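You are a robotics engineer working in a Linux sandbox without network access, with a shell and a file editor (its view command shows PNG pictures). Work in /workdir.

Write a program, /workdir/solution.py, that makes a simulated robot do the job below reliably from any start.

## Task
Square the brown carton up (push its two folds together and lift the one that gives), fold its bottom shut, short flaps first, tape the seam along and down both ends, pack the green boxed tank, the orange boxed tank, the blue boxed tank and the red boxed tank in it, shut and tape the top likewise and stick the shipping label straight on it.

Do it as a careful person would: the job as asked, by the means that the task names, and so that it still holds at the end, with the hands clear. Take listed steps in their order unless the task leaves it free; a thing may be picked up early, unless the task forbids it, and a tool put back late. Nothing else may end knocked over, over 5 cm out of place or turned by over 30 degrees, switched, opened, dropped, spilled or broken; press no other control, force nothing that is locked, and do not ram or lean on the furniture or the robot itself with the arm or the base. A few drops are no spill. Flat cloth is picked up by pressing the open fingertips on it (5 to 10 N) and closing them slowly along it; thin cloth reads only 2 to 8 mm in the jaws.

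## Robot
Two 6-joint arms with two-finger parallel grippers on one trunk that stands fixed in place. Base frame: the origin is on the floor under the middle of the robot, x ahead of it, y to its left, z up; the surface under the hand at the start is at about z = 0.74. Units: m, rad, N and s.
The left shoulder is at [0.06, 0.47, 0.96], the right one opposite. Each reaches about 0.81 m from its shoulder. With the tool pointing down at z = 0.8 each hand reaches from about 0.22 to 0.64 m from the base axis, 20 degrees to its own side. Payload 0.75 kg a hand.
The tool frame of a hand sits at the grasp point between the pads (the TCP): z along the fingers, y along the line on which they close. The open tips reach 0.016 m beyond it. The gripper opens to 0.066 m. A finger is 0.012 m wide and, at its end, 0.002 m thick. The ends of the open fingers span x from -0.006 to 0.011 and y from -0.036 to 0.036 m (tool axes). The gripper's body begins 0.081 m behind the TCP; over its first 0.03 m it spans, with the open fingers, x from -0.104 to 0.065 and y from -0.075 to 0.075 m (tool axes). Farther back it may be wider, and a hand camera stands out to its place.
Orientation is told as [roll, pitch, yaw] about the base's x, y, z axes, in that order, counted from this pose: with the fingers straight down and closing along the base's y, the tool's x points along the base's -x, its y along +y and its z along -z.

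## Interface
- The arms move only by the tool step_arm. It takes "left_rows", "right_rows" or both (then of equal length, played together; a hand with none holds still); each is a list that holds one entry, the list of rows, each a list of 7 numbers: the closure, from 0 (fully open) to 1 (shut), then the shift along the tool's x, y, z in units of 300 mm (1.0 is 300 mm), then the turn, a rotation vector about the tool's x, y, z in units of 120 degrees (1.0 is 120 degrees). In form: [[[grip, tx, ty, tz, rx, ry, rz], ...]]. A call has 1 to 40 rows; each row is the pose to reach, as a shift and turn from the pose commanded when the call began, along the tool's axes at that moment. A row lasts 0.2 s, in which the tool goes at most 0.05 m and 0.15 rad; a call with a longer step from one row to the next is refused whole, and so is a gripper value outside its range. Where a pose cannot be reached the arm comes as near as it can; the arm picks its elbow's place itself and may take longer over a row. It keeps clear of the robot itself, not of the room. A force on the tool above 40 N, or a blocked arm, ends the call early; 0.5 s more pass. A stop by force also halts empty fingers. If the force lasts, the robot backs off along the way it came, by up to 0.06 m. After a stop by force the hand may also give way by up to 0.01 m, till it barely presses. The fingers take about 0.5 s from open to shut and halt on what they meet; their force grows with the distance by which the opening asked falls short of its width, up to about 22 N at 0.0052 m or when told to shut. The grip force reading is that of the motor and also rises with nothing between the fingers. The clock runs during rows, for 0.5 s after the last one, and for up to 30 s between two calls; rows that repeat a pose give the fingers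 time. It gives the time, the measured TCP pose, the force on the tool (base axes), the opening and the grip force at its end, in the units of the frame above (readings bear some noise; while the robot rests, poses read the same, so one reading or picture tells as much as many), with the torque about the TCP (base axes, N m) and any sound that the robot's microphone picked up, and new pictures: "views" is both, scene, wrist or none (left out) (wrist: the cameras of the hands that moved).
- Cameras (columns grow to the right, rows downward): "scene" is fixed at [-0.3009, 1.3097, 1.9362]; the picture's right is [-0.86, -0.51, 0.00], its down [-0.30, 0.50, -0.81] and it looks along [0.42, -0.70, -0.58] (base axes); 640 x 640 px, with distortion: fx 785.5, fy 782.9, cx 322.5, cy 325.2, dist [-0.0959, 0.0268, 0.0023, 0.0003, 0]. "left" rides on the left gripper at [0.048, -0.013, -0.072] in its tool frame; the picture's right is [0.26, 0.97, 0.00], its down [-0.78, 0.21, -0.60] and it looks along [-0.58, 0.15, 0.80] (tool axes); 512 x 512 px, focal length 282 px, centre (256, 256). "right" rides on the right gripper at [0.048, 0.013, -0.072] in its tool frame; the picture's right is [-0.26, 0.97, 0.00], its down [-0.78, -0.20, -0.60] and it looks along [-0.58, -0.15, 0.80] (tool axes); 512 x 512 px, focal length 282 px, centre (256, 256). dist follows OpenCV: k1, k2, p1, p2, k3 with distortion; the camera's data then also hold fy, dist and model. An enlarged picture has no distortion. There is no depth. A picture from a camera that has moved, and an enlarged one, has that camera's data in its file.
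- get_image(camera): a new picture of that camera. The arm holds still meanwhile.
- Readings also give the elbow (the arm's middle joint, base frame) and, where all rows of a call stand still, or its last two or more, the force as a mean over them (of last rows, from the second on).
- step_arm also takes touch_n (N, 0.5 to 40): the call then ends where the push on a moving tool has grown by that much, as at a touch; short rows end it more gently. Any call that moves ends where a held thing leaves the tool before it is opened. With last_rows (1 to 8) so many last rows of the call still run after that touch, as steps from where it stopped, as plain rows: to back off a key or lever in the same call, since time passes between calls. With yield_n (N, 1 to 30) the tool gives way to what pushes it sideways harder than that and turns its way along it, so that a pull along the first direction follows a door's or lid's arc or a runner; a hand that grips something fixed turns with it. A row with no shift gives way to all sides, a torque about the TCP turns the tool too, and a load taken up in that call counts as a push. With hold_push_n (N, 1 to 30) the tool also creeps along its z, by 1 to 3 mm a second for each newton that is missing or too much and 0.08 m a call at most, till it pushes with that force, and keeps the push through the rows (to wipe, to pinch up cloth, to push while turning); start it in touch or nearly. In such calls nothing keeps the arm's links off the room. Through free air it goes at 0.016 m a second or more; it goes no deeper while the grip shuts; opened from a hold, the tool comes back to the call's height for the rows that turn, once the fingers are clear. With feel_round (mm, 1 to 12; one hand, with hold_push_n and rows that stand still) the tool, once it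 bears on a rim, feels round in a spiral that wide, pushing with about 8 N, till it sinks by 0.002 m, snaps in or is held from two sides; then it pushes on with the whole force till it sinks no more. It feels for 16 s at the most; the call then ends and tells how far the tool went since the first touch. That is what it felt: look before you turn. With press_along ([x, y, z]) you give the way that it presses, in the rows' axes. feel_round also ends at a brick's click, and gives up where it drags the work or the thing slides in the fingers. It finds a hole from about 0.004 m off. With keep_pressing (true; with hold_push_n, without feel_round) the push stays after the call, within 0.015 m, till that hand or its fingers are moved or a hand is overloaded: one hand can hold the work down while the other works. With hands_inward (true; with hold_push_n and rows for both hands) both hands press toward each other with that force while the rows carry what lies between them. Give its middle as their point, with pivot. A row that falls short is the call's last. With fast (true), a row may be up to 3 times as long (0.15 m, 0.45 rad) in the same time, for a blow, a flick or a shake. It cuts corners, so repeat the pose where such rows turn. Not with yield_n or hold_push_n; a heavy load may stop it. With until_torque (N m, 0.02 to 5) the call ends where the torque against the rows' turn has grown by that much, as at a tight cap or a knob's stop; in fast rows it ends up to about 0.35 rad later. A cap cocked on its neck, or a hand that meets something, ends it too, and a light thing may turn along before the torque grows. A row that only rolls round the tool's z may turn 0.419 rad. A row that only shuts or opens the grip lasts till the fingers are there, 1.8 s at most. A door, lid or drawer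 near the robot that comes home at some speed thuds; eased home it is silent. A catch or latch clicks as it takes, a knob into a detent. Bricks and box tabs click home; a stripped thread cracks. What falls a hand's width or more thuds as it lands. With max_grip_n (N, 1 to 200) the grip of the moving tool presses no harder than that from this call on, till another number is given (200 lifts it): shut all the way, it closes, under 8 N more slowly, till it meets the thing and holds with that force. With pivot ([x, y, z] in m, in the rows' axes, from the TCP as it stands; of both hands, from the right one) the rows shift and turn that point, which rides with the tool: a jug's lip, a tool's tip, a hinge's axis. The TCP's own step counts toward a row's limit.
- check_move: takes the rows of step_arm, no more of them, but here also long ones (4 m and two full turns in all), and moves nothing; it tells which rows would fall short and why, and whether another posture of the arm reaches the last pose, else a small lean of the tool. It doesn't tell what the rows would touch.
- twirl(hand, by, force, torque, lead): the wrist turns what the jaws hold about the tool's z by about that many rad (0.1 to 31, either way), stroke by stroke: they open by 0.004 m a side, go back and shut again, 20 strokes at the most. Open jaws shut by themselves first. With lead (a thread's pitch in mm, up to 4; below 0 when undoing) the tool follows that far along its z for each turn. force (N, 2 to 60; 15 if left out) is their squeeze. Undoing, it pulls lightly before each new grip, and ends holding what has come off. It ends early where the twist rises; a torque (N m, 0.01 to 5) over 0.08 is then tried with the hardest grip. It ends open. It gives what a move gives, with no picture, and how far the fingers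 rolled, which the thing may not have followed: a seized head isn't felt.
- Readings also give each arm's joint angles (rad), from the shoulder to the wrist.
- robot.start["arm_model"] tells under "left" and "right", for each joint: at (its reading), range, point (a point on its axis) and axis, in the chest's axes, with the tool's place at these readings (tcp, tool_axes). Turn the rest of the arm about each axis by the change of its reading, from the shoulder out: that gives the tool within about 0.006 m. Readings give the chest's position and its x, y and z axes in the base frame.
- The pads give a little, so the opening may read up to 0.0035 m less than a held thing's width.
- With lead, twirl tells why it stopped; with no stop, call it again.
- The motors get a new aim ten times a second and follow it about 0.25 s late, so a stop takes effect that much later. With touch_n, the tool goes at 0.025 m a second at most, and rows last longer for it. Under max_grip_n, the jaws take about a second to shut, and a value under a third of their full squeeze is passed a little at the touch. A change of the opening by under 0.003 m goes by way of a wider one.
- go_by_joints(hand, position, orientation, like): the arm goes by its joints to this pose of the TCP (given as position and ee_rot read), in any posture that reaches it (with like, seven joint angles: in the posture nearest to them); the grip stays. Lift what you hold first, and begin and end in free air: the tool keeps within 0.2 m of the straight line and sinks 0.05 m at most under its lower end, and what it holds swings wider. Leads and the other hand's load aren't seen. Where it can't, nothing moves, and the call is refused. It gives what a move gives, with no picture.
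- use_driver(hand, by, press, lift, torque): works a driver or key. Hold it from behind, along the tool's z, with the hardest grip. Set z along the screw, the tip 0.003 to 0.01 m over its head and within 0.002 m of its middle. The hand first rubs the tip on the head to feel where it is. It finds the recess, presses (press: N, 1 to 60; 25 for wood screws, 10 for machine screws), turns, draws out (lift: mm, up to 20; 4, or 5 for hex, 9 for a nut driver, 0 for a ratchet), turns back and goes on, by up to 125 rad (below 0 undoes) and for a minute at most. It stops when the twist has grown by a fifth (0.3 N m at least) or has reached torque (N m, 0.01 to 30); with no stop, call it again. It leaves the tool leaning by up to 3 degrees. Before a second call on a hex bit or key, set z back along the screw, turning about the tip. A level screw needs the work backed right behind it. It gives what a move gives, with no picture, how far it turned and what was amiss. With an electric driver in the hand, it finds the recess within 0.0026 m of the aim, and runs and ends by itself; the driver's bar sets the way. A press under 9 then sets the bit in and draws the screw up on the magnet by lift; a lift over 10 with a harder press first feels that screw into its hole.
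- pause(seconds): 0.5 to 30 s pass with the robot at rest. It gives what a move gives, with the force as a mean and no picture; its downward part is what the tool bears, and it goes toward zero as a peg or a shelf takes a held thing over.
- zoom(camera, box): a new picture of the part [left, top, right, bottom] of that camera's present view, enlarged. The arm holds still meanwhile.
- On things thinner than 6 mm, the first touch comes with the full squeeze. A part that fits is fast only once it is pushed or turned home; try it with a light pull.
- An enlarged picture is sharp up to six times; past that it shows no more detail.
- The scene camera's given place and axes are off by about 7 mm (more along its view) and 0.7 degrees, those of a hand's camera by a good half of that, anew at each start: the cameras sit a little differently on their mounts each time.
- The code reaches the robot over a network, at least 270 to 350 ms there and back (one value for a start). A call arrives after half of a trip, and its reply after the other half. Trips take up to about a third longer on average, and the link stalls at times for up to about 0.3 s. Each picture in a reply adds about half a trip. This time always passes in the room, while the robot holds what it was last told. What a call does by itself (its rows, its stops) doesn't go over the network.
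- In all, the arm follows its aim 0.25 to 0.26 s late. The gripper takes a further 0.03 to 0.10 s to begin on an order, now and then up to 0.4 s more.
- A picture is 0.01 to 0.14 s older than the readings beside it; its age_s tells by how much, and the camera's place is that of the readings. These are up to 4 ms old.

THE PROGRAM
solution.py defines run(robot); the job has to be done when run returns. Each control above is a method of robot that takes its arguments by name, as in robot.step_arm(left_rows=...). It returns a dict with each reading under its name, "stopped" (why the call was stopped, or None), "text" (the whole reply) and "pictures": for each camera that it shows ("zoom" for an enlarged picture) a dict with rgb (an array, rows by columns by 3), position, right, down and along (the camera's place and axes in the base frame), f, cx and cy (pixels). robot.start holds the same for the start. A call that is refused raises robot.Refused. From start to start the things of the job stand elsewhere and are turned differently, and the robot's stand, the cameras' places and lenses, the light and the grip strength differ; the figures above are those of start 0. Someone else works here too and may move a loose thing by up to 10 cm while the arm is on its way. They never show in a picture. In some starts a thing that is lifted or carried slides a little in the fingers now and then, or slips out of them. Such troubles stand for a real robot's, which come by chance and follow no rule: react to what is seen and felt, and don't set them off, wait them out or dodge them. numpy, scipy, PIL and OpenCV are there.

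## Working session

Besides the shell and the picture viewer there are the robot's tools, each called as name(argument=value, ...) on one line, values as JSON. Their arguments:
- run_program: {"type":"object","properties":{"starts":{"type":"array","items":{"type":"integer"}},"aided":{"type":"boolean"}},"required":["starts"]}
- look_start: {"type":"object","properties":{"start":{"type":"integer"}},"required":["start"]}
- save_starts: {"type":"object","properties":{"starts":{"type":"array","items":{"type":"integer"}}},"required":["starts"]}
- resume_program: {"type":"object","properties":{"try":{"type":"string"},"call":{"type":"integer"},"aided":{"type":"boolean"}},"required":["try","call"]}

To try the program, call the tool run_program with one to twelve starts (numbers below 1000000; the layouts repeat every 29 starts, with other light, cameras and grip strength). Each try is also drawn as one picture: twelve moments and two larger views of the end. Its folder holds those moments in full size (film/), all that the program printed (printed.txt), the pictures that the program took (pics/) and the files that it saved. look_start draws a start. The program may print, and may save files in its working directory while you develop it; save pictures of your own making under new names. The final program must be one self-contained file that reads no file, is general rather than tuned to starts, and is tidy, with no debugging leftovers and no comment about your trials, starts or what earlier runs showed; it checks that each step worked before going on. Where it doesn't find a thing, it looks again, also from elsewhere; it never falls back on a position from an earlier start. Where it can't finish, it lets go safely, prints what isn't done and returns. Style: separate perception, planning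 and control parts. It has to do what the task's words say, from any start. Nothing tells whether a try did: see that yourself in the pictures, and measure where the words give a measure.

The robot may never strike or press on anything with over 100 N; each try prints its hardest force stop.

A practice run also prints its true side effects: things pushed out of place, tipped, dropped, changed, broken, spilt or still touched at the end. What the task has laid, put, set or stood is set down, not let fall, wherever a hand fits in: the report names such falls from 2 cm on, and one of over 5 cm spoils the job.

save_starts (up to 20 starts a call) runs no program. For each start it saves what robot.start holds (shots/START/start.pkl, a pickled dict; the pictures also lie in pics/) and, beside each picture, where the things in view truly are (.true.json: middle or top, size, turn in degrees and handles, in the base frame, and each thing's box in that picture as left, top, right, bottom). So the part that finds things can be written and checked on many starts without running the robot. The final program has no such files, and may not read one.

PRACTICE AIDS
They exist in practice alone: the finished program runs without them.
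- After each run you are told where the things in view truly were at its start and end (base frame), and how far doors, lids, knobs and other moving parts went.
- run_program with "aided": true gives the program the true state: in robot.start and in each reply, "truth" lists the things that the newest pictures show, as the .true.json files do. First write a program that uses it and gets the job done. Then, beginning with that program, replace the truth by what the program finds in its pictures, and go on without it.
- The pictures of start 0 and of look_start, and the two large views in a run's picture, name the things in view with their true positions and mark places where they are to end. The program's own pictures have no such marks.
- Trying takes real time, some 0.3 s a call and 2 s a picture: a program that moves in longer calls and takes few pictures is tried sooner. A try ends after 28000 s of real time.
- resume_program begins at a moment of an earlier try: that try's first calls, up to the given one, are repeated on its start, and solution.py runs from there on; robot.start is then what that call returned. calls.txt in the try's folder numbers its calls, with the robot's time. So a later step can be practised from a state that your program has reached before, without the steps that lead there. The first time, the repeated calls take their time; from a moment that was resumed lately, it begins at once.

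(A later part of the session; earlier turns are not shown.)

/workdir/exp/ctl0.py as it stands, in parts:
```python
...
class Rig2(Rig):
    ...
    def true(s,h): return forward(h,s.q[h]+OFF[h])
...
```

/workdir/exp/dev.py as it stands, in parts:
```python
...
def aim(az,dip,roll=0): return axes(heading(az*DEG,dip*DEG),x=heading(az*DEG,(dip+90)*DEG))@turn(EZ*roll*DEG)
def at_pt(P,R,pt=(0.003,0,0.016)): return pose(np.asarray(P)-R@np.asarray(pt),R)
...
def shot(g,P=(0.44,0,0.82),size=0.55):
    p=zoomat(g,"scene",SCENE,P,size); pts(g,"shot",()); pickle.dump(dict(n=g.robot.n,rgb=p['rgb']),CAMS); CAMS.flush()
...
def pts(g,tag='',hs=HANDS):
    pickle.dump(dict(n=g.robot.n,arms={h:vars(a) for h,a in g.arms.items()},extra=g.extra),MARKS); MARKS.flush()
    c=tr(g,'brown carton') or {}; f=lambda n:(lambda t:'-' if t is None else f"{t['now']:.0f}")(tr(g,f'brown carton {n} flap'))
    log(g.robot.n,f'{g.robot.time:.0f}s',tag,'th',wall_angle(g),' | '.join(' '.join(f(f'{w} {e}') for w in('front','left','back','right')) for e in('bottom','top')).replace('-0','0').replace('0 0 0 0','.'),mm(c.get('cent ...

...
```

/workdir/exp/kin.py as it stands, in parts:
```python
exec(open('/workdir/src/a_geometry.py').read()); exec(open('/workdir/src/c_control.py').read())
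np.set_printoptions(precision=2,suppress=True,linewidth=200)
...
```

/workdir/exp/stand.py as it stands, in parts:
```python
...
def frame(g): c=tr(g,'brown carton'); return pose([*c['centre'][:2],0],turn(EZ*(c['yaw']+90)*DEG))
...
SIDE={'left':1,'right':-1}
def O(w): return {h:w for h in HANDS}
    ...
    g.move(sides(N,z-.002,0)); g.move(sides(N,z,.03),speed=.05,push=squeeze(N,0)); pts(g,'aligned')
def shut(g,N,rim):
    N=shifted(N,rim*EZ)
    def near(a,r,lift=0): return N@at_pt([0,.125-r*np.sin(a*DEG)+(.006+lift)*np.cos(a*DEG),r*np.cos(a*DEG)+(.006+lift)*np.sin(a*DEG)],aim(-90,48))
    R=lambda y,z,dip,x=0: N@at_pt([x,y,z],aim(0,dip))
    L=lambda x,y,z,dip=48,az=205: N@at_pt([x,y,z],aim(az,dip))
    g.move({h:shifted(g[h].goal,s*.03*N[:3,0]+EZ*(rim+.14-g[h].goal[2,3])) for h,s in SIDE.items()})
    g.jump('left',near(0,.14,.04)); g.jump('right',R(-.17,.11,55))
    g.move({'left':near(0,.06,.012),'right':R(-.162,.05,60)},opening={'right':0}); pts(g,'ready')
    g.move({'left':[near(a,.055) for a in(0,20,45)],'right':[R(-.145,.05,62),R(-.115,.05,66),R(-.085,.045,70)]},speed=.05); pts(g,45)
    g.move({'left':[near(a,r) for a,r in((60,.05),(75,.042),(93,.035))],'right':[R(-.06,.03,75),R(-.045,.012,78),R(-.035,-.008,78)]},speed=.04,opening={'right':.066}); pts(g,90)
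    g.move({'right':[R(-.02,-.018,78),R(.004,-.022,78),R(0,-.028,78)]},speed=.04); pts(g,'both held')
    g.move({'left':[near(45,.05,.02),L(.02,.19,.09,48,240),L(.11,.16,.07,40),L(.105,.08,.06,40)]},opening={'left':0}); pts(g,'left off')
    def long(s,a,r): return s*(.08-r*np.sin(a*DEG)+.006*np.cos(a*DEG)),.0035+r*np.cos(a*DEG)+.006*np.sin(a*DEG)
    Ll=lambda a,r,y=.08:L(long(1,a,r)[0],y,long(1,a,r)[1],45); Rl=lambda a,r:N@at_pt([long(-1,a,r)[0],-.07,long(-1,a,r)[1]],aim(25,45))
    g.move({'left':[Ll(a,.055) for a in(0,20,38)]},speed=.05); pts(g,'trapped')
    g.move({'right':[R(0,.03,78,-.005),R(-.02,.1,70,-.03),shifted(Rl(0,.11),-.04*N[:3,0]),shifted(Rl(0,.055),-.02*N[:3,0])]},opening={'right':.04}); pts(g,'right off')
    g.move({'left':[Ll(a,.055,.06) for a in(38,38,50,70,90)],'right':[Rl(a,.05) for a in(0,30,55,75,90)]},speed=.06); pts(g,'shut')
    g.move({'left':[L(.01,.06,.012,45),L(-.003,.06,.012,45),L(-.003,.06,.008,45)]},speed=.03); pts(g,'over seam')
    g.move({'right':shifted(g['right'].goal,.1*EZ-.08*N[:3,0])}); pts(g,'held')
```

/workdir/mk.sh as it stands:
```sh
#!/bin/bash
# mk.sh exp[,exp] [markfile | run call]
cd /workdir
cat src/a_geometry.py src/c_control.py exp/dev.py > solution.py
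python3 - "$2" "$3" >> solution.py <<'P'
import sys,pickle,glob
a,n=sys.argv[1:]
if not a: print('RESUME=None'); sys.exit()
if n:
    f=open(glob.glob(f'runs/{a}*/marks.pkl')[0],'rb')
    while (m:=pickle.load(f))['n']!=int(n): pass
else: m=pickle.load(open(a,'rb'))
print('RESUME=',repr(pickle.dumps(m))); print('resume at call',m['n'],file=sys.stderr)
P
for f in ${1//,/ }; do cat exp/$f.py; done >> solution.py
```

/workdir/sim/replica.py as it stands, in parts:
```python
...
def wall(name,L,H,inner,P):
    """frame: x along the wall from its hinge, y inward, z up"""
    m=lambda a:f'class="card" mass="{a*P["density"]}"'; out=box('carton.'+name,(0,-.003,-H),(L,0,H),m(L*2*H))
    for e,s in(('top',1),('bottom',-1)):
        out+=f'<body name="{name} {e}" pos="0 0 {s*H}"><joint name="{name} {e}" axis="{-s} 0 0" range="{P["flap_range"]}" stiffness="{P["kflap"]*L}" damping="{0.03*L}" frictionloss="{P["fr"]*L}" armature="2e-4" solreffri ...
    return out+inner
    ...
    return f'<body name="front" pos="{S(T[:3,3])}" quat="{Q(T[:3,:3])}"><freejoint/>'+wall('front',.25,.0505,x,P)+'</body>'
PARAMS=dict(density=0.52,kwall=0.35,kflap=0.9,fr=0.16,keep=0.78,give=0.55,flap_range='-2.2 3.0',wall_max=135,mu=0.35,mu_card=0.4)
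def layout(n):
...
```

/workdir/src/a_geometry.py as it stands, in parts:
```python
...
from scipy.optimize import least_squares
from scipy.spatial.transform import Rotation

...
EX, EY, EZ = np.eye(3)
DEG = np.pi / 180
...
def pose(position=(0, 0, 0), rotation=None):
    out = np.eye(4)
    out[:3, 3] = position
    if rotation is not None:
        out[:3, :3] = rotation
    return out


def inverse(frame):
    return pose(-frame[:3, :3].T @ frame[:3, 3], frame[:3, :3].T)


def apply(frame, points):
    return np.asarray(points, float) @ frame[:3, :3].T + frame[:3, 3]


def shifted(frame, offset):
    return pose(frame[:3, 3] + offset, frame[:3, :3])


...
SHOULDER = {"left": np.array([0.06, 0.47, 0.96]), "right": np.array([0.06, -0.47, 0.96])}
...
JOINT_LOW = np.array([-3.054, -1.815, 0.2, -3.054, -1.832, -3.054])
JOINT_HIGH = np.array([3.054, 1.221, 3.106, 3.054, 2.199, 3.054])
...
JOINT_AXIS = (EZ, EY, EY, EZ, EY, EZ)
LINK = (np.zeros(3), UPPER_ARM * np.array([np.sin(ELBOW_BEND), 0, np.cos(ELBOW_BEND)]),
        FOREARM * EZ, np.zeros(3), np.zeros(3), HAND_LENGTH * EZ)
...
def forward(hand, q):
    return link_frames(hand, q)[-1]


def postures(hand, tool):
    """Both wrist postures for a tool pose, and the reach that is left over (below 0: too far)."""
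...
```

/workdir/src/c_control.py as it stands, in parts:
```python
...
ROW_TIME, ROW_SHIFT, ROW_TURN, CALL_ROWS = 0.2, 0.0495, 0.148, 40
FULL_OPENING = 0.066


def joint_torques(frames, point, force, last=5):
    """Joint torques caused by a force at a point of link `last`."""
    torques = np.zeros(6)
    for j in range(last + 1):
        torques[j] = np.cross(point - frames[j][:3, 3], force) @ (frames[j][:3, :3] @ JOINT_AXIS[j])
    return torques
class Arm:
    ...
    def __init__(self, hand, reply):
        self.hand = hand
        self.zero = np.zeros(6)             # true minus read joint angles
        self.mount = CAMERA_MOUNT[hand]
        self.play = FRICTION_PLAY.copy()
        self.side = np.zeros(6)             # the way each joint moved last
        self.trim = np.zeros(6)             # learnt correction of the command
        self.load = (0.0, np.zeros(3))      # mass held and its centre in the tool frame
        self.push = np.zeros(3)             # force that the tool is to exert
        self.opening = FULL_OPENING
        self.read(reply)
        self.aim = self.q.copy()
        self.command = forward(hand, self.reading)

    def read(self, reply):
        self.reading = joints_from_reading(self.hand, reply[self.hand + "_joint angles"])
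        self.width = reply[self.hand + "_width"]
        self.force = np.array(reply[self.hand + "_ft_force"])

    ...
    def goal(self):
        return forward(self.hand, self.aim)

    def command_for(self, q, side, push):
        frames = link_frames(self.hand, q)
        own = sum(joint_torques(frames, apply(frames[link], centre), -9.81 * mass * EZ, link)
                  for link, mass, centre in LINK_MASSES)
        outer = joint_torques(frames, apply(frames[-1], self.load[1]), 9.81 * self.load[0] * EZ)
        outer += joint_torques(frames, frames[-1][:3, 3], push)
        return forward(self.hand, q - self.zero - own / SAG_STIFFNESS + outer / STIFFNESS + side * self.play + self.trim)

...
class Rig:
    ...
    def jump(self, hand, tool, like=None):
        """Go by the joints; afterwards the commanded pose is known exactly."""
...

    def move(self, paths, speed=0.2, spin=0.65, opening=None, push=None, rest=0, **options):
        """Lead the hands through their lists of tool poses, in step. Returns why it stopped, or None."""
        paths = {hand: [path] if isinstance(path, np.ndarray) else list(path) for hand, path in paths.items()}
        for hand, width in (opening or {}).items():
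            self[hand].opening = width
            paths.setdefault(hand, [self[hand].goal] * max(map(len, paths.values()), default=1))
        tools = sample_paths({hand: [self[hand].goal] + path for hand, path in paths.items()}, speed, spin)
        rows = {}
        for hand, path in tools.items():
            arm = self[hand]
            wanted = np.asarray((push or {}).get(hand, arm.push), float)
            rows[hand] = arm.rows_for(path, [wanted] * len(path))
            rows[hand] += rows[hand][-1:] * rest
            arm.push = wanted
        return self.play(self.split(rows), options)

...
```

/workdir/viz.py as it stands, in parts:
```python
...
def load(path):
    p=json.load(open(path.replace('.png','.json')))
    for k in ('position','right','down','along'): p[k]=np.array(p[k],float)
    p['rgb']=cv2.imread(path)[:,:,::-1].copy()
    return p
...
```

```bash
cd /workdir && python3 - <<'E'
import json
for t in json.load(open('/workdir/shots/0/pics/000_scene.true.json'))['things']: 
    if 'flap' not in t['name'] or 'front' in t['name']: print(json.dumps(t)[:420])
E
cat > src/b_planning.py <<'E'


# ======================================================================
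# Planning: free travel
# ======================================================================

TRAVEL_MARGIN = 0.025
TRAVEL_WEIGHT = np.array([0.5, 0.5, 0.4, 0.15, 0.2, 0.1])   # m that the hand's parts go for each rad


def block(low, high, frame=np.eye(4)):
    """An obstacle: the box between two corners given in a frame."""
    return inverse(frame @ pose(np.add(low, high) / 2)), np.abs(np.subtract(high, low)) / 2


def hand_spheres(hand, opening):
    """Spheres (x, y, z, radius in the tool frame) that cover a hand."""
    fingers = [(0.002, side * (opening / 2 + out), z, radius) for side in (-1, 1)
               for out, z, radius in ((0.002, 0.008, 0.01), (0.007, -0.015, 0.016), (0.012, -0.048, 0.028))]
    rail = [(0, y, -0.084, 0.026) for y in (-0.055, -0.02, 0.02, 0.055)]
    camera = (0.053, 0.015 if hand == "right" else -0.015, -0.08, 0.02)
    return np.array(fingers + rail + [camera, (0, 0, -0.135, 0.044), (-0.08, 0, -0.115, 0.038), (0, 0, -0.195, 0.046)])


def arm_spheres(hand, qs, on_tool):
    """Centres of the spheres that cover an arm, for each row of joint angles, and their radii."""
    position, rotation, joints = np.tile(SHOULDER[hand], (len(qs), 1)), np.eye(3), []
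    for angles, axis, link in zip(np.transpose(qs), JOINT_AXIS, LINK):
        rotation = rotation @ Rotation.from_rotvec(np.outer(angles, axis)).as_matrix()
        position = position + rotation @ link
        joints.append(position)
    forearm = np.linspace(joints[1], joints[2], 6, endpoint=False, axis=1)
    tool = position[:, None] + on_tool[:, :3] @ rotation.transpose(0, 2, 1)
    return np.concatenate([forearm, tool], axis=1), np.r_[np.full(6, 0.04), on_tool[:, 3]]


def gaps_to(centres, radii, blocks, spheres):
    """For each placing of an arm, its distance from each block and from a cluster of spheres."""
    gaps = [np.linalg.norm(np.maximum(np.abs(apply(back, centres)) - half, 0), axis=2) for back, half in blocks]
    gaps.append((cdist(centres.reshape(-1, 3), spheres[0][0]) - spheres[1]).min(axis=1).reshape(centres.shape[:2]))
    return (np.array(gaps) - radii).min(axis=2).T


def joint_line(a, b, step):
    return np.linspace(a, b, int(np.linalg.norm((b - a) * TRAVEL_WEIGHT) / step) + 2)


def plan_travel(start, end, gaps):
    """Corners of a short path in joint space along which `gaps` stay wide, or None."""
    ends = np.array([start, end])
    at_ends = gaps(ends)

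    def free(qs):
        away = cdist(qs * TRAVEL_WEIGHT, ends * TRAVEL_WEIGHT)
        needed = np.minimum((at_ends - 0.004 + 0.15 * away[:, :, None]).min(axis=1), TRAVEL_MARGIN)
        return (gaps(qs) >= needed).all(axis=1)

    def joined(a, b):
        return free(joint_line(a, b, 0.015)).all()

    if joined(start, end):
        return ends
    random = np.random.default_rng(0)
    for spread in (0.1, 0.15, 0.25):
        nodes = start + random.choice([0, 0.25, 0.5, 0.75, 1], (250, 1)) * (end - start)
        nodes += random.normal(size=nodes.shape) * random.uniform(0, spread, (250, 1)) / np.maximum(TRAVEL_WEIGHT, 0.25)
        nodes = np.clip(nodes, JOINT_LOW + 0.1, JOINT_HIGH - 0.1)
        nodes = nodes[free(nodes) & (nodes[:, 4] * np.sign(end[4]) >= min(0.3, *np.abs(ends[:, 4])))]
        firsts = np.array([start] + [node for node in nodes if joined(start, node)])
        seconds = np.array([end] + [node for node in nodes if joined(node, end)])
        a, b = firsts * TRAVEL_WEIGHT, seconds * TRAVEL_WEIGHT
        lengths = cdist(a, a[:1]) + cdist(a, b) + cdist(b[:1], b)
        order = np.argsort(lengths, axis=None)
        for pair in order[np.unique(np.geomspace(1, len(order), 600).astype(int)) - 1]:
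            first, second = firsts[pair // len(b)], seconds[pair % len(b)]
            if joined(first, second):
                return np.array([start, first, second, end])
    return None
E
sed -i 's/^from scipy.spatial.transform import Rotation/from scipy.spatial.distance import cdist\nfrom scipy.spatial.transform import Rotation/' src/a_geometry.py
sed -i 's#src/a_geometry.py src/c_control.py#src/a_geometry.py src/b_planning.py src/c_control.py#' mk.sh
python3 - <<'E'
p='/workdir/src/c_control.py'; s=open(p).read()
s=s.replace('''        self.push = np.zeros(3)             # force''','''        self.cargo = np.zeros((0, 4))       # spheres that cover what it holds
        self.push = np.zeros(3)             # force''')
s=s.replace('''    def command_for(self, q, side, push):''','''    def spheres(self, qs):
        return arm_spheres(self.hand, qs, np.vstack([hand_spheres(self.hand, self.width), self.cargo]))

    def command_for(self, q, side, push):''')
s=s.replace('''    def move(self, paths,''','''    def travel(self, hand, tool, blocks, **options):
        """Take a hand to a pose round the blocks and the other arm."""
        arm, other = self[hand], self[OTHER[hand]]
        beside = other.spheres([other.q])
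        corners = plan_travel(arm.aim, postures(hand, tool)[0][0], lambda qs: gaps_to(*arm.spheres(qs), blocks, beside))
        if corners is None:
            raise Trouble(f"there is no free way for the {hand} hand")
        path = [forward(hand, q) for a, b in zip(corners, corners[1:]) for q in joint_line(a, b, 0.015)[1:]]
        return self.move({hand: path}, push={hand: np.zeros(3)}, **options)

    def move(self, paths,''')
s=s.replace('''FULL_OPENING = 0.066

''','''FULL_OPENING = 0.066
OTHER = {"left": "right", "right": "left"}


class Trouble(Exception):
    """A step can't be done."""

''')
open(p,'w').write(s)
p='/workdir/exp/dev.py'; s=open(p).read()
s+='''
ROOM=[block((.1,-1,.6),(.9,1,.74)),block((-.2,-.38,.6),(.19,.38,.83)),block((.8,-1,.6),(.9,1,1.6)),block((.62,.05,.74),(.8,.47,.9)),block((.68,.05,.74),(.8,.47,1.005)),block((.25,.15,.74),(.62,.5,.785)),block((.29,-.39,.74),(.62,-.25,.797)),block((.47,-.6,.74),(.75,-.37,.817))]
def carton_block(N,top): return ROOM+[block((-.085,-.13,.74),(.085,.13,top),pose([*N[:2,3],0],N[:3,:3]))]
'''
open(p,'w').write(s)
p='/workdir/exp/stand.py'; s=open(p).read()
s=s.replace('''    g.move({h:shifted(g[h].goal,s*.03*N[:3,0]+EZ*(rim+.14-g[h].goal[2,3])) for h,s in SIDE.items()})
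    g.jump('left',near(0,.14,.04)); g.jump('right',R(-.17,.11,55))
    g.move({'left':near(0,.06,.012),'right':R(-.162,.05,60)},opening={'right':0}); pts(g,'ready')
''','''    B=carton_block(N,rim+.085); g.move({},opening={'right':0})
    g.travel('left',near(0,.06,.02),B); g.travel('right',R(-.175,.055,60),B); pts(g,'ready')
''')
open(p,'w').write(s)
E
sed -i 's/fr=0.16,keep/fr=0.16,frf=0.3,keep/; s/frictionloss="{P\["fr"\]\*L}"/frictionloss="{P["frf"]*L}"/' sim/replica.py
./mk.sh stand,s2 runs/029_start0/mark_rest.pkl && ./loc.py 0 'at=(.449,.075,-91,0,23)' t=40:66:12 v=20,35,.8 n=300 q=13
```

```text
{"name": "brown carton", "centre": [0.44, 0.07, 0.742], "size": [0.25, 0.101, 0.004], "yaw": -90.0, "tilt": 0, "foot_top_z": [0.74, 0.743], "box": [278, 378, 353, 420]}
{"name": "boxed tank", "centre": [0.35, 0.275, 0.761], "size": [0.115, 0.052, 0.042], "yaw": 3.0, "tilt": 0, "foot_top_z": [0.74, 0.782], "box": [283, 418, 342, 464]}
{"name": "brown carton inside", "top": [0.395, 0.07, 0.823], "size": [0.238, 0.148], "yaw": -90.0}
{"name": "boxed tank", "centre": [0.32, 0.394, 0.761], "size": [0.115, 0.052, 0.042], "yaw": 75.0, "tilt": 0, "foot_top_z": [0.74, 0.782], "box": [264, 454, 323, 510]}
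{"name": "boxed tank", "centre": [0.482, 0.33, 0.761], "size": [0.115, 0.052, 0.042], "yaw": 173.0, "tilt": 0, "foot_top_z": [0.74, 0.782], "box": [219, 410, 275, 459]}
{"name": "boxed tank", "centre": [0.459, 0.461, 0.761], "size": [0.115, 0.052, 0.042], "yaw": 29.0, "tilt": 0, "foot_top_z": [0.74, 0.782], "box": [188, 459, 249, 492]}
{"name": "shipping label", "centre": [0.555, -0.45, 0.815], "size": [0.076, 0.114, 0.0], "yaw": -90.0, "tilt": 0, "foot_top_z": [0.814, 0.816], "box": [361, 239, 406, 256]}
{"name": "brown carton front bottom flap", "centre": [0.349, 0.07, 0.742], "handles": [[0.316, 0.111, 0.742]], "moves": "turns", "axis": [0.0, 1.0, 0.0], "pivot": [0.389, 0.07, 0.742], "now": 0.0, "shut_open": [90.0, 0.0], "box": [317, 374, 396, 432]}
{"name": "brown carton back wall", "centre": [0.44, -0.09, 0.751], "moves": "turns", "axis": [-1.0, 0.0, 0.0], "pivot": [0.44, -0.215, 0.749], "now": 178.0, "shut_open": [90.0, 0.0], "box": [315, 318, 374, 379]}
{"name": "brown carton left wall", "centre": [0.44, 0.115, 0.748], "moves": "turns", "axis": [-1.0, 0.0, 0.0], "pivot": [0.44, 0.035, 0.749], "now": 2.0, "shut_open": [90.0, 0.0], "box": [280, 364, 350, 418]}
{"name": "brown carton front top flap", "centre": [0.531, 0.07, 0.742], "handles": [[0.564, 0.07, 0.742]], "moves": "turns", "axis": [0.0, -1.0, 0.0], "pivot": [0.491, 0.07, 0.742], "now": 0.0, "shut_open": [90.0, 0.0], "box": [250, 354, 315, 403]}
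{"name": "spray mask", "centre": [0.375, 0.62, 0.754], "size": [0.13, 0.047, 0.028], "yaw": -89.0, "tilt": 0, "foot_top_z": [0.74, 0.768], "box": [172, 521, 235, 580]}
34 39s aligned th 87.2 . | 0 0 1 0 [432 30 870] 155 90 l[440 64 871] F[0 0 0] r[ 341 -145 869] F[0 0 0]
[ 0.394 -0.0421]
38 57s ready th 87.2 . | 0 0 1 0 [432 30 870] 155 90 l[258 22 978] F[0 0 0] r[ 552 -115 973] F[0 0 0]
39 60s 45 th 86.7 0 36 0 38 | 0 0 1 0 [429 30 870] 156 90 l[306 -6 961] F[-2 1 1] r[481 -86 964] F[ 2 -1 1]
40 62s 90 th 87.8 -5 87 -2 76 | 1 0 0 0 [428 33 870] 157 90 l[315 -6 931] F[0 0 5] r[441 -62 923] F[ 0 -3 13]
41 65s both held th 87.9 -5 100 -3 79 | 1 0 0 0 [427 33 870] 156 90 l[314 -6 929] F[0 0 4] r[398 -43 896] F[ 0 -1 4]
42 68s left off th 87.8 -5 100 -3 81 | 1 0 0 0 [427 33 870] 156 90 l[366 87 978] F[0 0 0] r[398 -43 896] F[0 0 3]
43 70s trapped th 87.8 27 100 -3 81 | 1 0 1 0 [427 31 870] 156 90 l[350 44 971] F[0 4 2] r[397 -44 896] F[ 0 -2 4]
44 74s right off th 87.9 17 89 -3 76 | 1 0 1 0 [414 22 870] 160 90 l[343 38 968] F[0 0 0] r[ 411 -168 977] F[0 0 0]
45 76s shut th 88.0 15 89 1 74 | -1 0 7 0 [396 25 870] -164 90 l[363 16 939] F[-3 13 10] r[ 480 -134 934] F[ 3 -12 5]
46 78s over seam th 88.0 15 89 1 74 | -3 0 10 0 [346 -3 870] -142 90 l[320 -21 929] F[-6 8 6] r[ 481 -129 931] F[ 7 -6 0]
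47 80s held th 88.0 14 89 1 73 | -10 0 10 0 [367 -51 867] -160 72 l[335 -19 922] F[0 0 0] r[ 412 -172 1027] F[0 0 0]
48 80s shot th 88.0 14 89 1 73 | -10 0 10 0 [367 -51 867] -160 72
CONTACTS left.finger0~table@6.0-8.0 carton.back-bottom~right.cam@62.2-63.1 left~WHIRL@66.6-66.6
MOVED carton 196
sim 80s wall 10sresume at call 15
```

View /tmp/m.png

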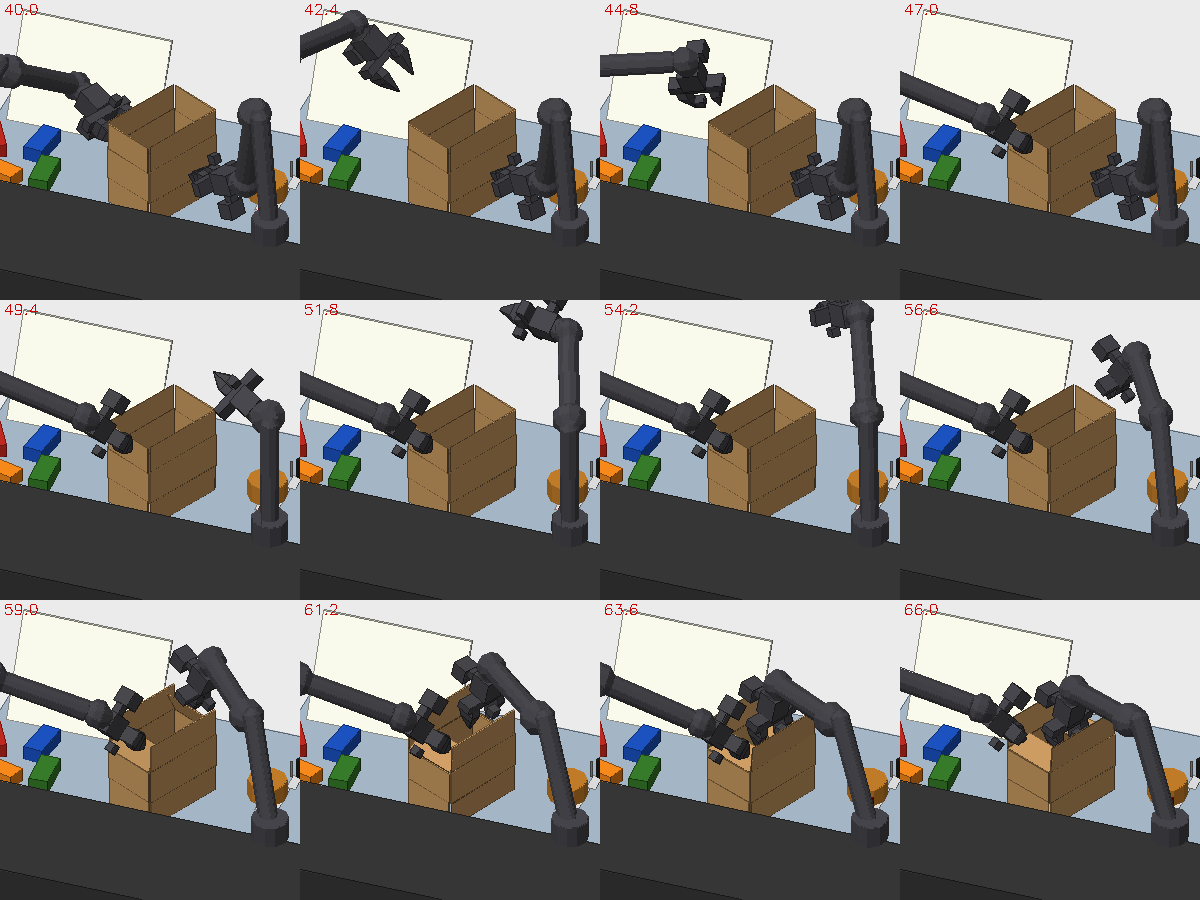

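```bash
cd /workdir && python3 - <<'E'
p='/workdir/src/b_planning.py'; s=open(p).read()
s=s.replace('''                return np.array([start, first, second, end])
    return None
''','''                return tighten([start, first, second, end], joined)
    return None


def tighten(corners, joined):
    """Pull a path taut, as far as its corners stay joined."""
    for _ in range(2):
        corners = corners[:1] + [q for a, b in zip(corners, corners[1:]) for q in ((a + b) / 2, b)]
        for share in (1, 0.5, 1, 0.5, 0.25, 0.5):
            for k in range(1, len(corners) - 1):
                moved = corners[k] + share * ((corners[k - 1] + corners[k + 1]) / 2 - corners[k])
                if joined(corners[k - 1], moved) and joined(moved, corners[k + 1]):
                    corners[k] = moved
    return corners
''')
open(p,'w').write(s)
p='/workdir/exp/stand.py'; s=open(p).read()
s=s[:s.index('def shut(')]+'''def shut(g,N,rim):
    N=shifted(N,rim*EZ); X=N[:3,0]
    def near(a,r,lift=0): return N@at_pt([0,.125-r*np.sin(a*DEG)+(.006+lift)*np.cos(a*DEG),r*np.cos(a*DEG)+(.006+lift)*np.sin(a*DEG)],aim(-90,48))
    R=lambda y,z,dip,x=0: N@at_pt([x,y,z],aim(0,dip))
    L=lambda x,y,z,dip=48,az=205: N@at_pt([x,y,z],aim(az,dip))
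    B=carton_block(N,rim+.085); g.move({},opening={'right':0})
    g.travel('left',near(0,.06,.02),B); g.travel('right',R(-.175,.055,60),B); pts(g,'ready')
    g.move({'left':[near(a,.055) for a in(0,20,45)],'right':[R(-.145,.05,62),R(-.115,.05,66),R(-.085,.045,70)]},speed=.05); pts(g,45)
    g.move({'left':[near(a,r) for a,r in((60,.05),(75,.042),(90,.035))],'right':[R(-.06,.03,75),R(-.045,.012,78),R(-.035,-.012,78)]},speed=.04,opening={'right':.066}); pts(g,90)
    g.move({'right':[R(-.025,-.028,78),R(.002,-.032,78,-.005),R(0,-.036,78,-.012)]},speed=.04); pts(g,'both held')
    g.move({'left':[near(45,.05,.02),L(.0,.18,.09,68,255),L(.11,.17,.08,68,215),L(.115,.05,.06,45,195)]},opening={'left':.03}); pts(g,'left off')
    def long(s,a,r): return s*(.08-r*np.sin(a*DEG)+.006*np.cos(a*DEG)),.0035+r*np.cos(a*DEG)+.006*np.sin(a*DEG)
    Ll=lambda a,r,y=.03:L(long(1,a,r)[0],y,long(1,a,r)[1],40,180); Rl=lambda a,r:N@at_pt([long(-1,a,r)[0],0,long(-1,a,r)[1]],aim(0,40))
    g.move({'left':[Ll(a,.06) for a in(-15,0,20,40,55,68)]},speed=.05); pts(g,'trapped')
    g.move({'right':[R(0,-.02,78,-.022),R(0,0,78,-.035)],'left':[Ll(80,.06),Ll(92,.06)]},speed=.03); pts(g,'one shut')
    g.move({'right':[R(0,.1,70,-.04),shifted(Rl(0,.11),-.04*X),shifted(Rl(0,.06),-.03*X)],'left':[g['left'].goal]*3},push={'left':-12*EZ},opening={'right':.04}); pts(g,'right off')
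    g.move({'right':[Rl(a,r) for a,r in((0,.06),(30,.06),(55,.06),(75,.055),(92,.045))]},speed=.06); pts(g,'shut')
    g.move({'left':[L(.02,.03,.016,45,180),L(-.003,.06,.016,45,180),L(-.003,.06,.008,45,180)]},speed=.03,push={'left':0*EZ}); pts(g,'over seam')
    g.move({'right':shifted(g['right'].goal,.1*EZ-.08*X)}); pts(g,'held')
'''
open(p,'w').write(s)
E
./mk.sh stand,s2 runs/029_start0/mark_rest.pkl && ./loc.py 0 'at=(.449,.075,-91,0,23)' q=13
```

```text
[ 0.394 -0.0421]
37 53s ready th 87.2 . | 0 0 1 0 [432 30 870] 155 90 l[256 21 978] F[0 0 0] r[ 553 -115 975] F[0 0 0]
38 56s 45 th 86.7 0 36 0 38 | 0 0 1 0 [429 30 870] 156 90 l[306 -6 961] F[-2 1 1] r[481 -86 964] F[ 2 -1 1]
39 59s 90 th 87.8 -6 99 -3 73 | 1 0 0 0 [428 34 870] 157 90 l[314 -6 933] F[0 0 5] r[432 -58 914] F[ 1 -1 4]
40 61s both held th 87.8 -6 106 -7 75 | 1 0 2 0 [426 27 870] 155 90 l[311 -9 932] F[ 0 -1 4] r[395 -52 889] F[2 2 4]
41 65s left off th 87.8 -6 106 -8 75 | 1 0 2 0 [426 26 870] 155 90 l[399 85 977] F[0 0 0] r[394 -53 888] F[1 0 4]
42 68s trapped th 87.7 17 106 -8 75 | -4 0 16 0 [417 5 870] 155 91 l[397 8 957] F[2 5 4] r[392 -61 885] F[-1 -4 2]
43 70s one shut th 87.8 10 91 -8 66 | -4 0 19 0 [399 -23 870] 157 91 l[379 -10 932] F[0 2 3] r[378 -78 912] F[ 0 -1 -3]
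44 73s right off th 87.8 8 90 -8 58 | -4 0 19 0 [397 -24 870] 158 91 l[372 -6 901] F[0 0 0] r[ 345 -147 983] F[0 0 1]
45 76s shut th 89.8 4 64 3 51 | 15 1 12 0 [412 -2 868] 155 90 l[394 15 897] F[2 9 0] r[386 -67 957] F[ -7 -12 34]
46 79s over seam th 90.5 3 64 4 51 | 16 1 13 0 [409 -2 868] 155 90 l[396 14 929] F[ 8 11 5] r[386 -68 957] F[ -9 -14 35]
47 80s held th 90.5 3 64 4 51 | 12 1 18 0 [367 -43 869] 161 91 l[336 -21 926] F[0 0 0] r[ 346 -146 1025] F[0 0 0]
48 81s shot th 90.5 3 64 4 50 | 12 1 18 0 [367 -43 869] 161 91
CONTACTS left.finger0~table@6.0-8.0 carton.back-bottom~right.cam@58.3-79.7 left.finger0~right.bracket@68.9-68.9 left.bracket~right.bracket@69.5-71.1 carton.back-bottom~right.rail@75.4-79.6
MOVED carton 192
sim 81s wall 10sresume at call 15
```

```bash
cd /workdir && python3 - <<'E'
p='/workdir/exp/stand.py'; s=open(p).read()
s=s.replace("((60,.05),(75,.042),(90,.035))]","((60,.055),(80,.052),(100,.05))]").replace("speed=.04,opening={'right':.066}); pts(g,90)","speed=.04,opening={'right':.066},push={'left':-3*EZ}); pts(g,90)")
s=s.replace("opening={'left':.03}); pts(g,'left off')","opening={'left':.03},push={'left':0*EZ}); pts(g,'left off')")
open(p,'w').write(s)
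E
./mk.sh stand,s2 runs/029_start0/mark_rest.pkl && ./loc.py 0 'at=(.449,.075,-91,0,23)' q=11 t=59,65,67,68,70,73,76,79 v=-25,8,.5 n=300
```

```text
38 56s 45 th 86.7 0 36 0 38 | 0 0 1 0 [429 30 870] 156 90 l[306 -6 961] F[-2 1 1] r[481 -86 964] F[ 2 -1 1]
39 59s 90 th 87.8 -3 99 -4 96 | 0 0 1 0 [426 33 870] 157 90 l[325 -13 918] F[ 0 -1 4] r[431 -58 914] F[1 0 4]
40 61s both held th 88.1 -3 99 -8 97 | 0 0 2 0 [425 29 870] 156 90 l[325 -13 916] F[ 0 -1 3] r[389 -48 887] F[1 2 3]
41 65s left off th 87.9 -3 99 -8 99 | 0 0 2 0 [425 28 870] 156 90 l[399 85 977] F[0 0 0] r[388 -49 886] F[0 1 2]
42 68s trapped th 87.8 41 99 -8 99 | 0 0 4 0 [425 24 870] 156 90 l[396 8 956] F[1 6 4] r[388 -54 886] F[-2 -3 3]
43 70s one shut th 87.9 52 90 -8 86 | -10 0 19 0 [416 3 869] 156 91 l[384 -9 942] F[1 3 8] r[379 -73 917] F[0 0 0]
44 73s right off th 87.8 61 90 -14 87 | -17 0 19 0 [413 -3 866] 157 90 l[384 -7 930] F[ 1 3 15] r[ 347 -146 990] F[0 0 5]
45 76s shut th 88.0 59 90 2 87 | -17 1 19 0 [414 -3 866] 157 90 l[385 -6 930] F[ 1 4 18] r[382 -68 954] F[ -9 -14 33]
46 79s over seam th 88.2 53 89 3 87 | -17 1 19 0 [414 -2 866] 157 90 l[370 -7 938] F[5 4 7] r[382 -68 954] F[-5 -7 27]
47 80s held th 88.4 54 89 -4 87 | -17 0 19 2 [393 -14 867] 159 90 l[348 -19 936] F[1 2 5] r[ 346 -146 1025] F[0 0 0]
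48 81s shot th 88.4 54 89 -4 87 | -17 0 19 2 [393 -14 867] 159 90
CONTACTS left.finger0~table@6.0-8.0 carton.back-bottom~right.cam@60.0-79.5 left.finger0~right.bracket@67.2-68.8 carton.back-bottom~right.rail@75.2-79.5
MOVED carton 164
sim 81s wall 10sresume at call 15
```

View /tmp/m.png

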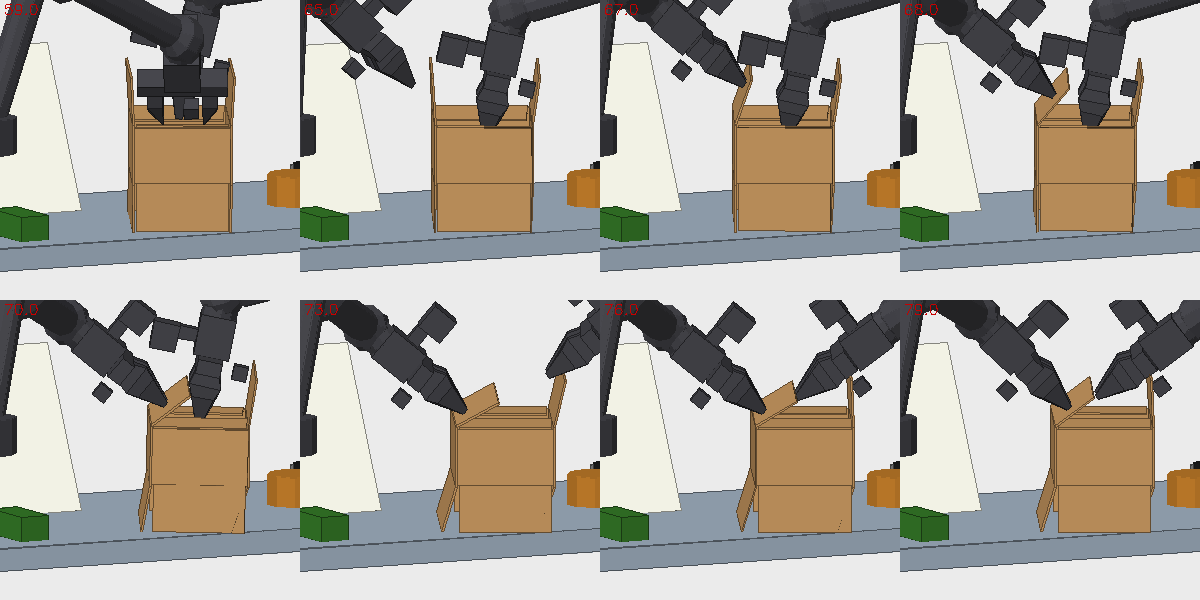

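```bash
cd /workdir && python3 - <<'E'
p='/workdir/exp/stand.py'; s=open(p).read()
s=s[:s.index("    g.move({'left':[near(45,.05,.02)")]+'''    g.move({'left':[near(45,.05,.02),L(.0,.18,.09,68,255),L(.12,.17,.09,68,215),L(.13,.06,.075,40,185),L(.11,.0,.066,22,180)]},opening={'left':.04},push={'left':0*EZ}); pts(g,'left off')
    g.move({'left':[L(.08,0,.066,22,180),L(.05,0,.058,22,180)]},speed=.04); pts(g,'30')
    g.move({'left':[L(.025,0,.048,22,180),L(.008,0,.04,25,180)]},speed=.04); pts(g,'trapped'); shot(g,(.4,-.04,.9),.45)
    g.move({'right':[R(0,-.015,78,-.018),R(0,0.01,78,-.03),R(0,.05,78,-.035)],'left':[L(.002,0,.033,28,180),L(-.003,0,.02,34,180),L(0,0,.007,42,180)]},speed=.03); pts(g,'one shut')
    g.move({'left':L(.02,0,.006,42,180)},speed=.03)
    g.move({'right':[R(0,.11,70,-.04),R(0,.11,45,-.13),R(0,.066,25,-.125)],'left':[g['left'].goal]*3},push={'left':-10*EZ},opening={'right':.04}); pts(g,'right off')
    g.move({'right':[R(0,.066,25,-.08),R(0,.058,25,-.05),R(0,.04,30,-.028),R(0,.02,38,-.025),R(0,.004,45,-.04)]},speed=.05); pts(g,'shut')
    g.move({'left':[L(.02,.0,.016,45,180),L(-.003,.0,.016,45,180),L(-.003,.0,.007,45,180)]},speed=.03,push={'left':0*EZ}); pts(g,'over seam')
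    g.move({'right':shifted(g['right'].goal,.1*EZ-.08*X),'left':g['left'].goal},push={'left':-8*EZ}); pts(g,'held')
'''
open(p,'w').write(s)
E
./mk.sh stand,s2 runs/029_start0/mark_rest.pkl && ./loc.py 0 'at=(.449,.075,-91,0,23)' q=11
```

```text
40 61s both held th 88.1 -3 99 -8 97 | 0 0 2 0 [425 29 870] 156 90 l[325 -13 916] F[ 0 -1 3] r[389 -48 887] F[1 2 3]
41 66s left off th 87.9 -3 99 -8 99 | 0 0 2 0 [425 28 870] 156 90 l[441 58 983] F[0 0 0] r[388 -49 886] F[0 1 2]
42 68s 30 th 87.8 21 99 -8 99 | 0 0 3 0 [425 26 870] 156 90 l[421 9 978] F[0 2 1] r[388 -51 886] F[-1 0 3]
43 70s trapped th 87.8 51 99 -8 98 | 0 0 5 0 [427 21 870] 156 90 l[415 -20 961] F[1 6 2] r[389 -55 886] F[-2 -4 4]
44 70s shot th 87.8 51 99 -8 98 | 0 0 5 0 [427 21 870] 156 90
45 74s one shut th 87.9 52 90 -8 86 | 0 0 14 0 [420 7 870] 155 91 l[421 -30 952] F[ 2 7 17] r[375 -95 939] F[ -2 -7 -16]
47 78s right off th 87.9 34 90 -8 83 | -1 0 18 0 [401 -21 870] 157 91 l[406 -17 916] F[1 1 1] r[ 340 -151 997] F[-2 -1 8]
48 82s shut th 90.0 21 85 24 85 | 1 0 19 0 [402 -20 870] 155 91 l[406 -15 914] F[0 1 0] r[382 -72 944] F[ 0 0 14]
49 84s over seam th 90.0 27 85 26 85 | 1 0 20 0 [401 -22 871] 155 92 l[409 -29 934] F[0 8 6] r[381 -72 943] F[-2 -4 13]
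50 86s held th 90.0 27 85 19 85 | 1 0 20 0 [385 -47 870] 155 92 l[389 -41 908] F[0 0 0] r[ 344 -151 1021] F[0 0 0]
51 86s shot th 90.0 27 85 19 85 | 1 0 20 0 [385 -47 870] 155 92
CONTACTS left.finger0~table@6.0-8.0 carton.back-bottom~right.cam@60.0-85.1 left.finger1~right.bracket@69.5-70.8 left.bracket~right.bracket@72.1-76.0 right~WHIRL@77.1-77.3 carton.back-bottom~right.rail@81.6-85.0
MOVED carton 189
sim 86s wall 10sresume at call 15
```

```bash
cd /workdir && python3 - <<'E'
p='/workdir/exp/stand.py'; s=open(p).read()
s=s[:s.index("def shut(")]+'''def shut(g,N,rim):
    N=shifted(N,rim*EZ); X=N[:3,0]
    def near(a,r,lift=0): return N@at_pt([0,.125-r*np.sin(a*DEG)+(.006+lift)*np.cos(a*DEG),r*np.cos(a*DEG)+(.006+lift)*np.sin(a*DEG)],aim(-90,48,180))
    R=lambda x,y,z,dip: N@at_pt([x,y,z],aim(0,dip))
    L=lambda x,y,z,dip=22,az=190: N@at_pt([x,y,z],aim(az,dip,180),[-.002,0,.016])
    B=carton_block(N,rim+.085); g.move({},opening={'right':0})
    g.travel('left',near(0,.06,.02),B); g.travel('right',R(0,-.175,.055,60),B); pts(g,'ready')
    g.move({'left':[near(a,.055) for a in(0,20,45)],'right':[R(0,-.145,.05,62),R(0,-.115,.05,66),R(0,-.085,.045,70)]},speed=.05); pts(g,45)
    g.move({'left':[near(a,r) for a,r in((60,.055),(80,.052),(100,.05))],'right':[R(0,-.06,.03,75),R(.005,-.045,.012,78),R(.005,-.035,-.012,78)]},speed=.04,opening={'right':.066},push={'left':-3*EZ}); pts(g,90)
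    g.move({'right':[R(.005,-.025,-.028,78),R(0,.002,-.032,78),R(-.005,0,-.036,78)]},speed=.04); pts(g,'both held')
    g.move({'left':[near(45,.05,.02),L(.0,.18,.09,68,255),L(.12,.17,.09,68,215),L(.13,.09,.075,40),L(.11,.06,.064)]},opening={'left':0},push={'left':0*EZ}); pts(g,'left off')
    g.move({'left':[L(.08,.06,.064),L(.05,.06,.056)]},speed=.04); pts(g,'30')
    g.move({'left':[L(.02,.065,.048),L(-.005,.07,.046)],'right':[g['right'].goal]*2},speed=.04,push={'left':-2*X,'right':2*X}); pts(g,'trapped'); shot(g,(.4,-.04,.9),.45)
    g.move({'right':[R(-.01,0,-.015,78),R(-.015,0,0.01,78),R(-.02,0,.05,75)],'left':[L(-.015,.07,.044),L(-.02,.07,.04),L(-.02,.07,.03)]},speed=.04,push=O(0*X)); pts(g,'risen')
    g.move({'right':[R(-.03,0,.12,70),R(-.14,.03,.12,60),R(-.14,.05,.066,30)],'left':[L(-.02,.07,.015),L(0,.065,.006,26),L(.02,.06,.004,30)]},opening={'right':.04}); pts(g,'right off')
    g.move({'right':[R(-.08,.05,.066,28),R(-.05,.05,.058,28),R(-.028,.04,.04,30),R(-.025,.02,.02,34),R(-.035,0,.004,38)],'left':[g['left'].goal]*5},speed=.05,push={'left':-8*EZ}); pts(g,'shut')
    g.move({'left':[L(.02,.06,.013,24),L(-.018,.06,.013,24),L(-.018,.06,.005,23)]},speed=.03,push={'left':0*EZ}); pts(g,'over seam')
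    g.move({'right':shifted(g['right'].goal,.1*EZ-.08*X),'left':g['left'].goal},push={'left':-8*EZ}); pts(g,'held')
'''
open(p,'w').write(s)
E
./mk.sh stand,s2 runs/029_start0/mark_rest.pkl && ./loc.py 0 'at=(.449,.075,-91,0,23)' q=14
```

```text
37 57s ready th 87.2 . | 0 0 1 0 [432 30 870] 155 90 l[257 22 978] F[0 0 0] r[ 553 -115 975] F[0 0 0]
38 60s 45 th 86.6 0 36 0 38 | 0 0 1 0 [429 30 870] 156 90 l[306 -6 961] F[-2 1 1] r[481 -86 964] F[ 2 -1 1]
39 63s 90 th 87.8 -3 100 -4 96 | 1 0 1 0 [426 34 870] 157 90 l[326 -12 917] F[ 0 -1 4] r[433 -53 914] F[1 0 4]
40 65s both held th 88.0 -3 100 -5 97 | 1 0 1 0 [426 33 870] 157 90 l[326 -12 916] F[ 0 -1 3] r[392 -42 887] F[1 2 3]
41 70s left off th 87.8 -3 99 -5 99 | 1 0 2 0 [426 32 870] 157 90 l[389 83 981] F[0 0 0] r[391 -43 886] F[0 1 2]
42 72s 30 th 87.8 24 99 -5 99 | 1 0 3 0 [426 30 870] 157 90 l[368 32 976] F[0 2 1] r[390 -45 886] F[-1 -1 3]
43 74s trapped th 87.8 50 99 -5 98 | 1 0 3 0 [416 24 870] 162 90 l[344 -10 971] F[1 7 4] r[391 -47 885] F[-3 -5 3]
44 74s shot th 87.8 50 99 -5 98 | 1 0 3 0 [416 24 870] 162 90
45 77s risen th 87.8 61 90 -5 87 | 1 0 9 0 [408 4 870] 163 90 l[332 -30 956] F[1 1 4] r[388 -63 968] F[0 0 0]
46 80s right off th 87.8 71 90 -5 88 | 1 0 9 0 [408 4 870] 163 90 l[347 -3 933] F[-1 0 5] r[ 289 -148 984] F[0 0 0]
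47 85s shut th 88.8 79 89 75 89 | -4 2 18 0 [410 -13 870] 163 91 l[354 0 925] F[0 0 0] r[373 -62 938] F[-1 2 8]
48 87s over seam th 88.8 81 90 76 89 | -4 2 18 0 [410 -14 870] 163 91 l[336 -34 931] F[0 1 4] r[373 -62 936] F[-1 2 6]
49 89s held th 88.9 85 90 45 89 | -4 2 18 0 [410 -15 870] 163 91 l[336 -35 928] F[ 0 0 12] r[ 346 -146 1022] F[0 0 0]
50 89s shot th 88.9 85 90 45 89 | -4 2 18 0 [410 -15 870] 163 91
CONTACTS left.finger0~table@6.0-8.0 carton.back-bottom~right.cam@64.5-70.6 left~LIMIT5@66.8-88.1 right~WHIRL@79.3-79.3
MOVED carton 162
sim 89s wall 11sresume at call 15
```

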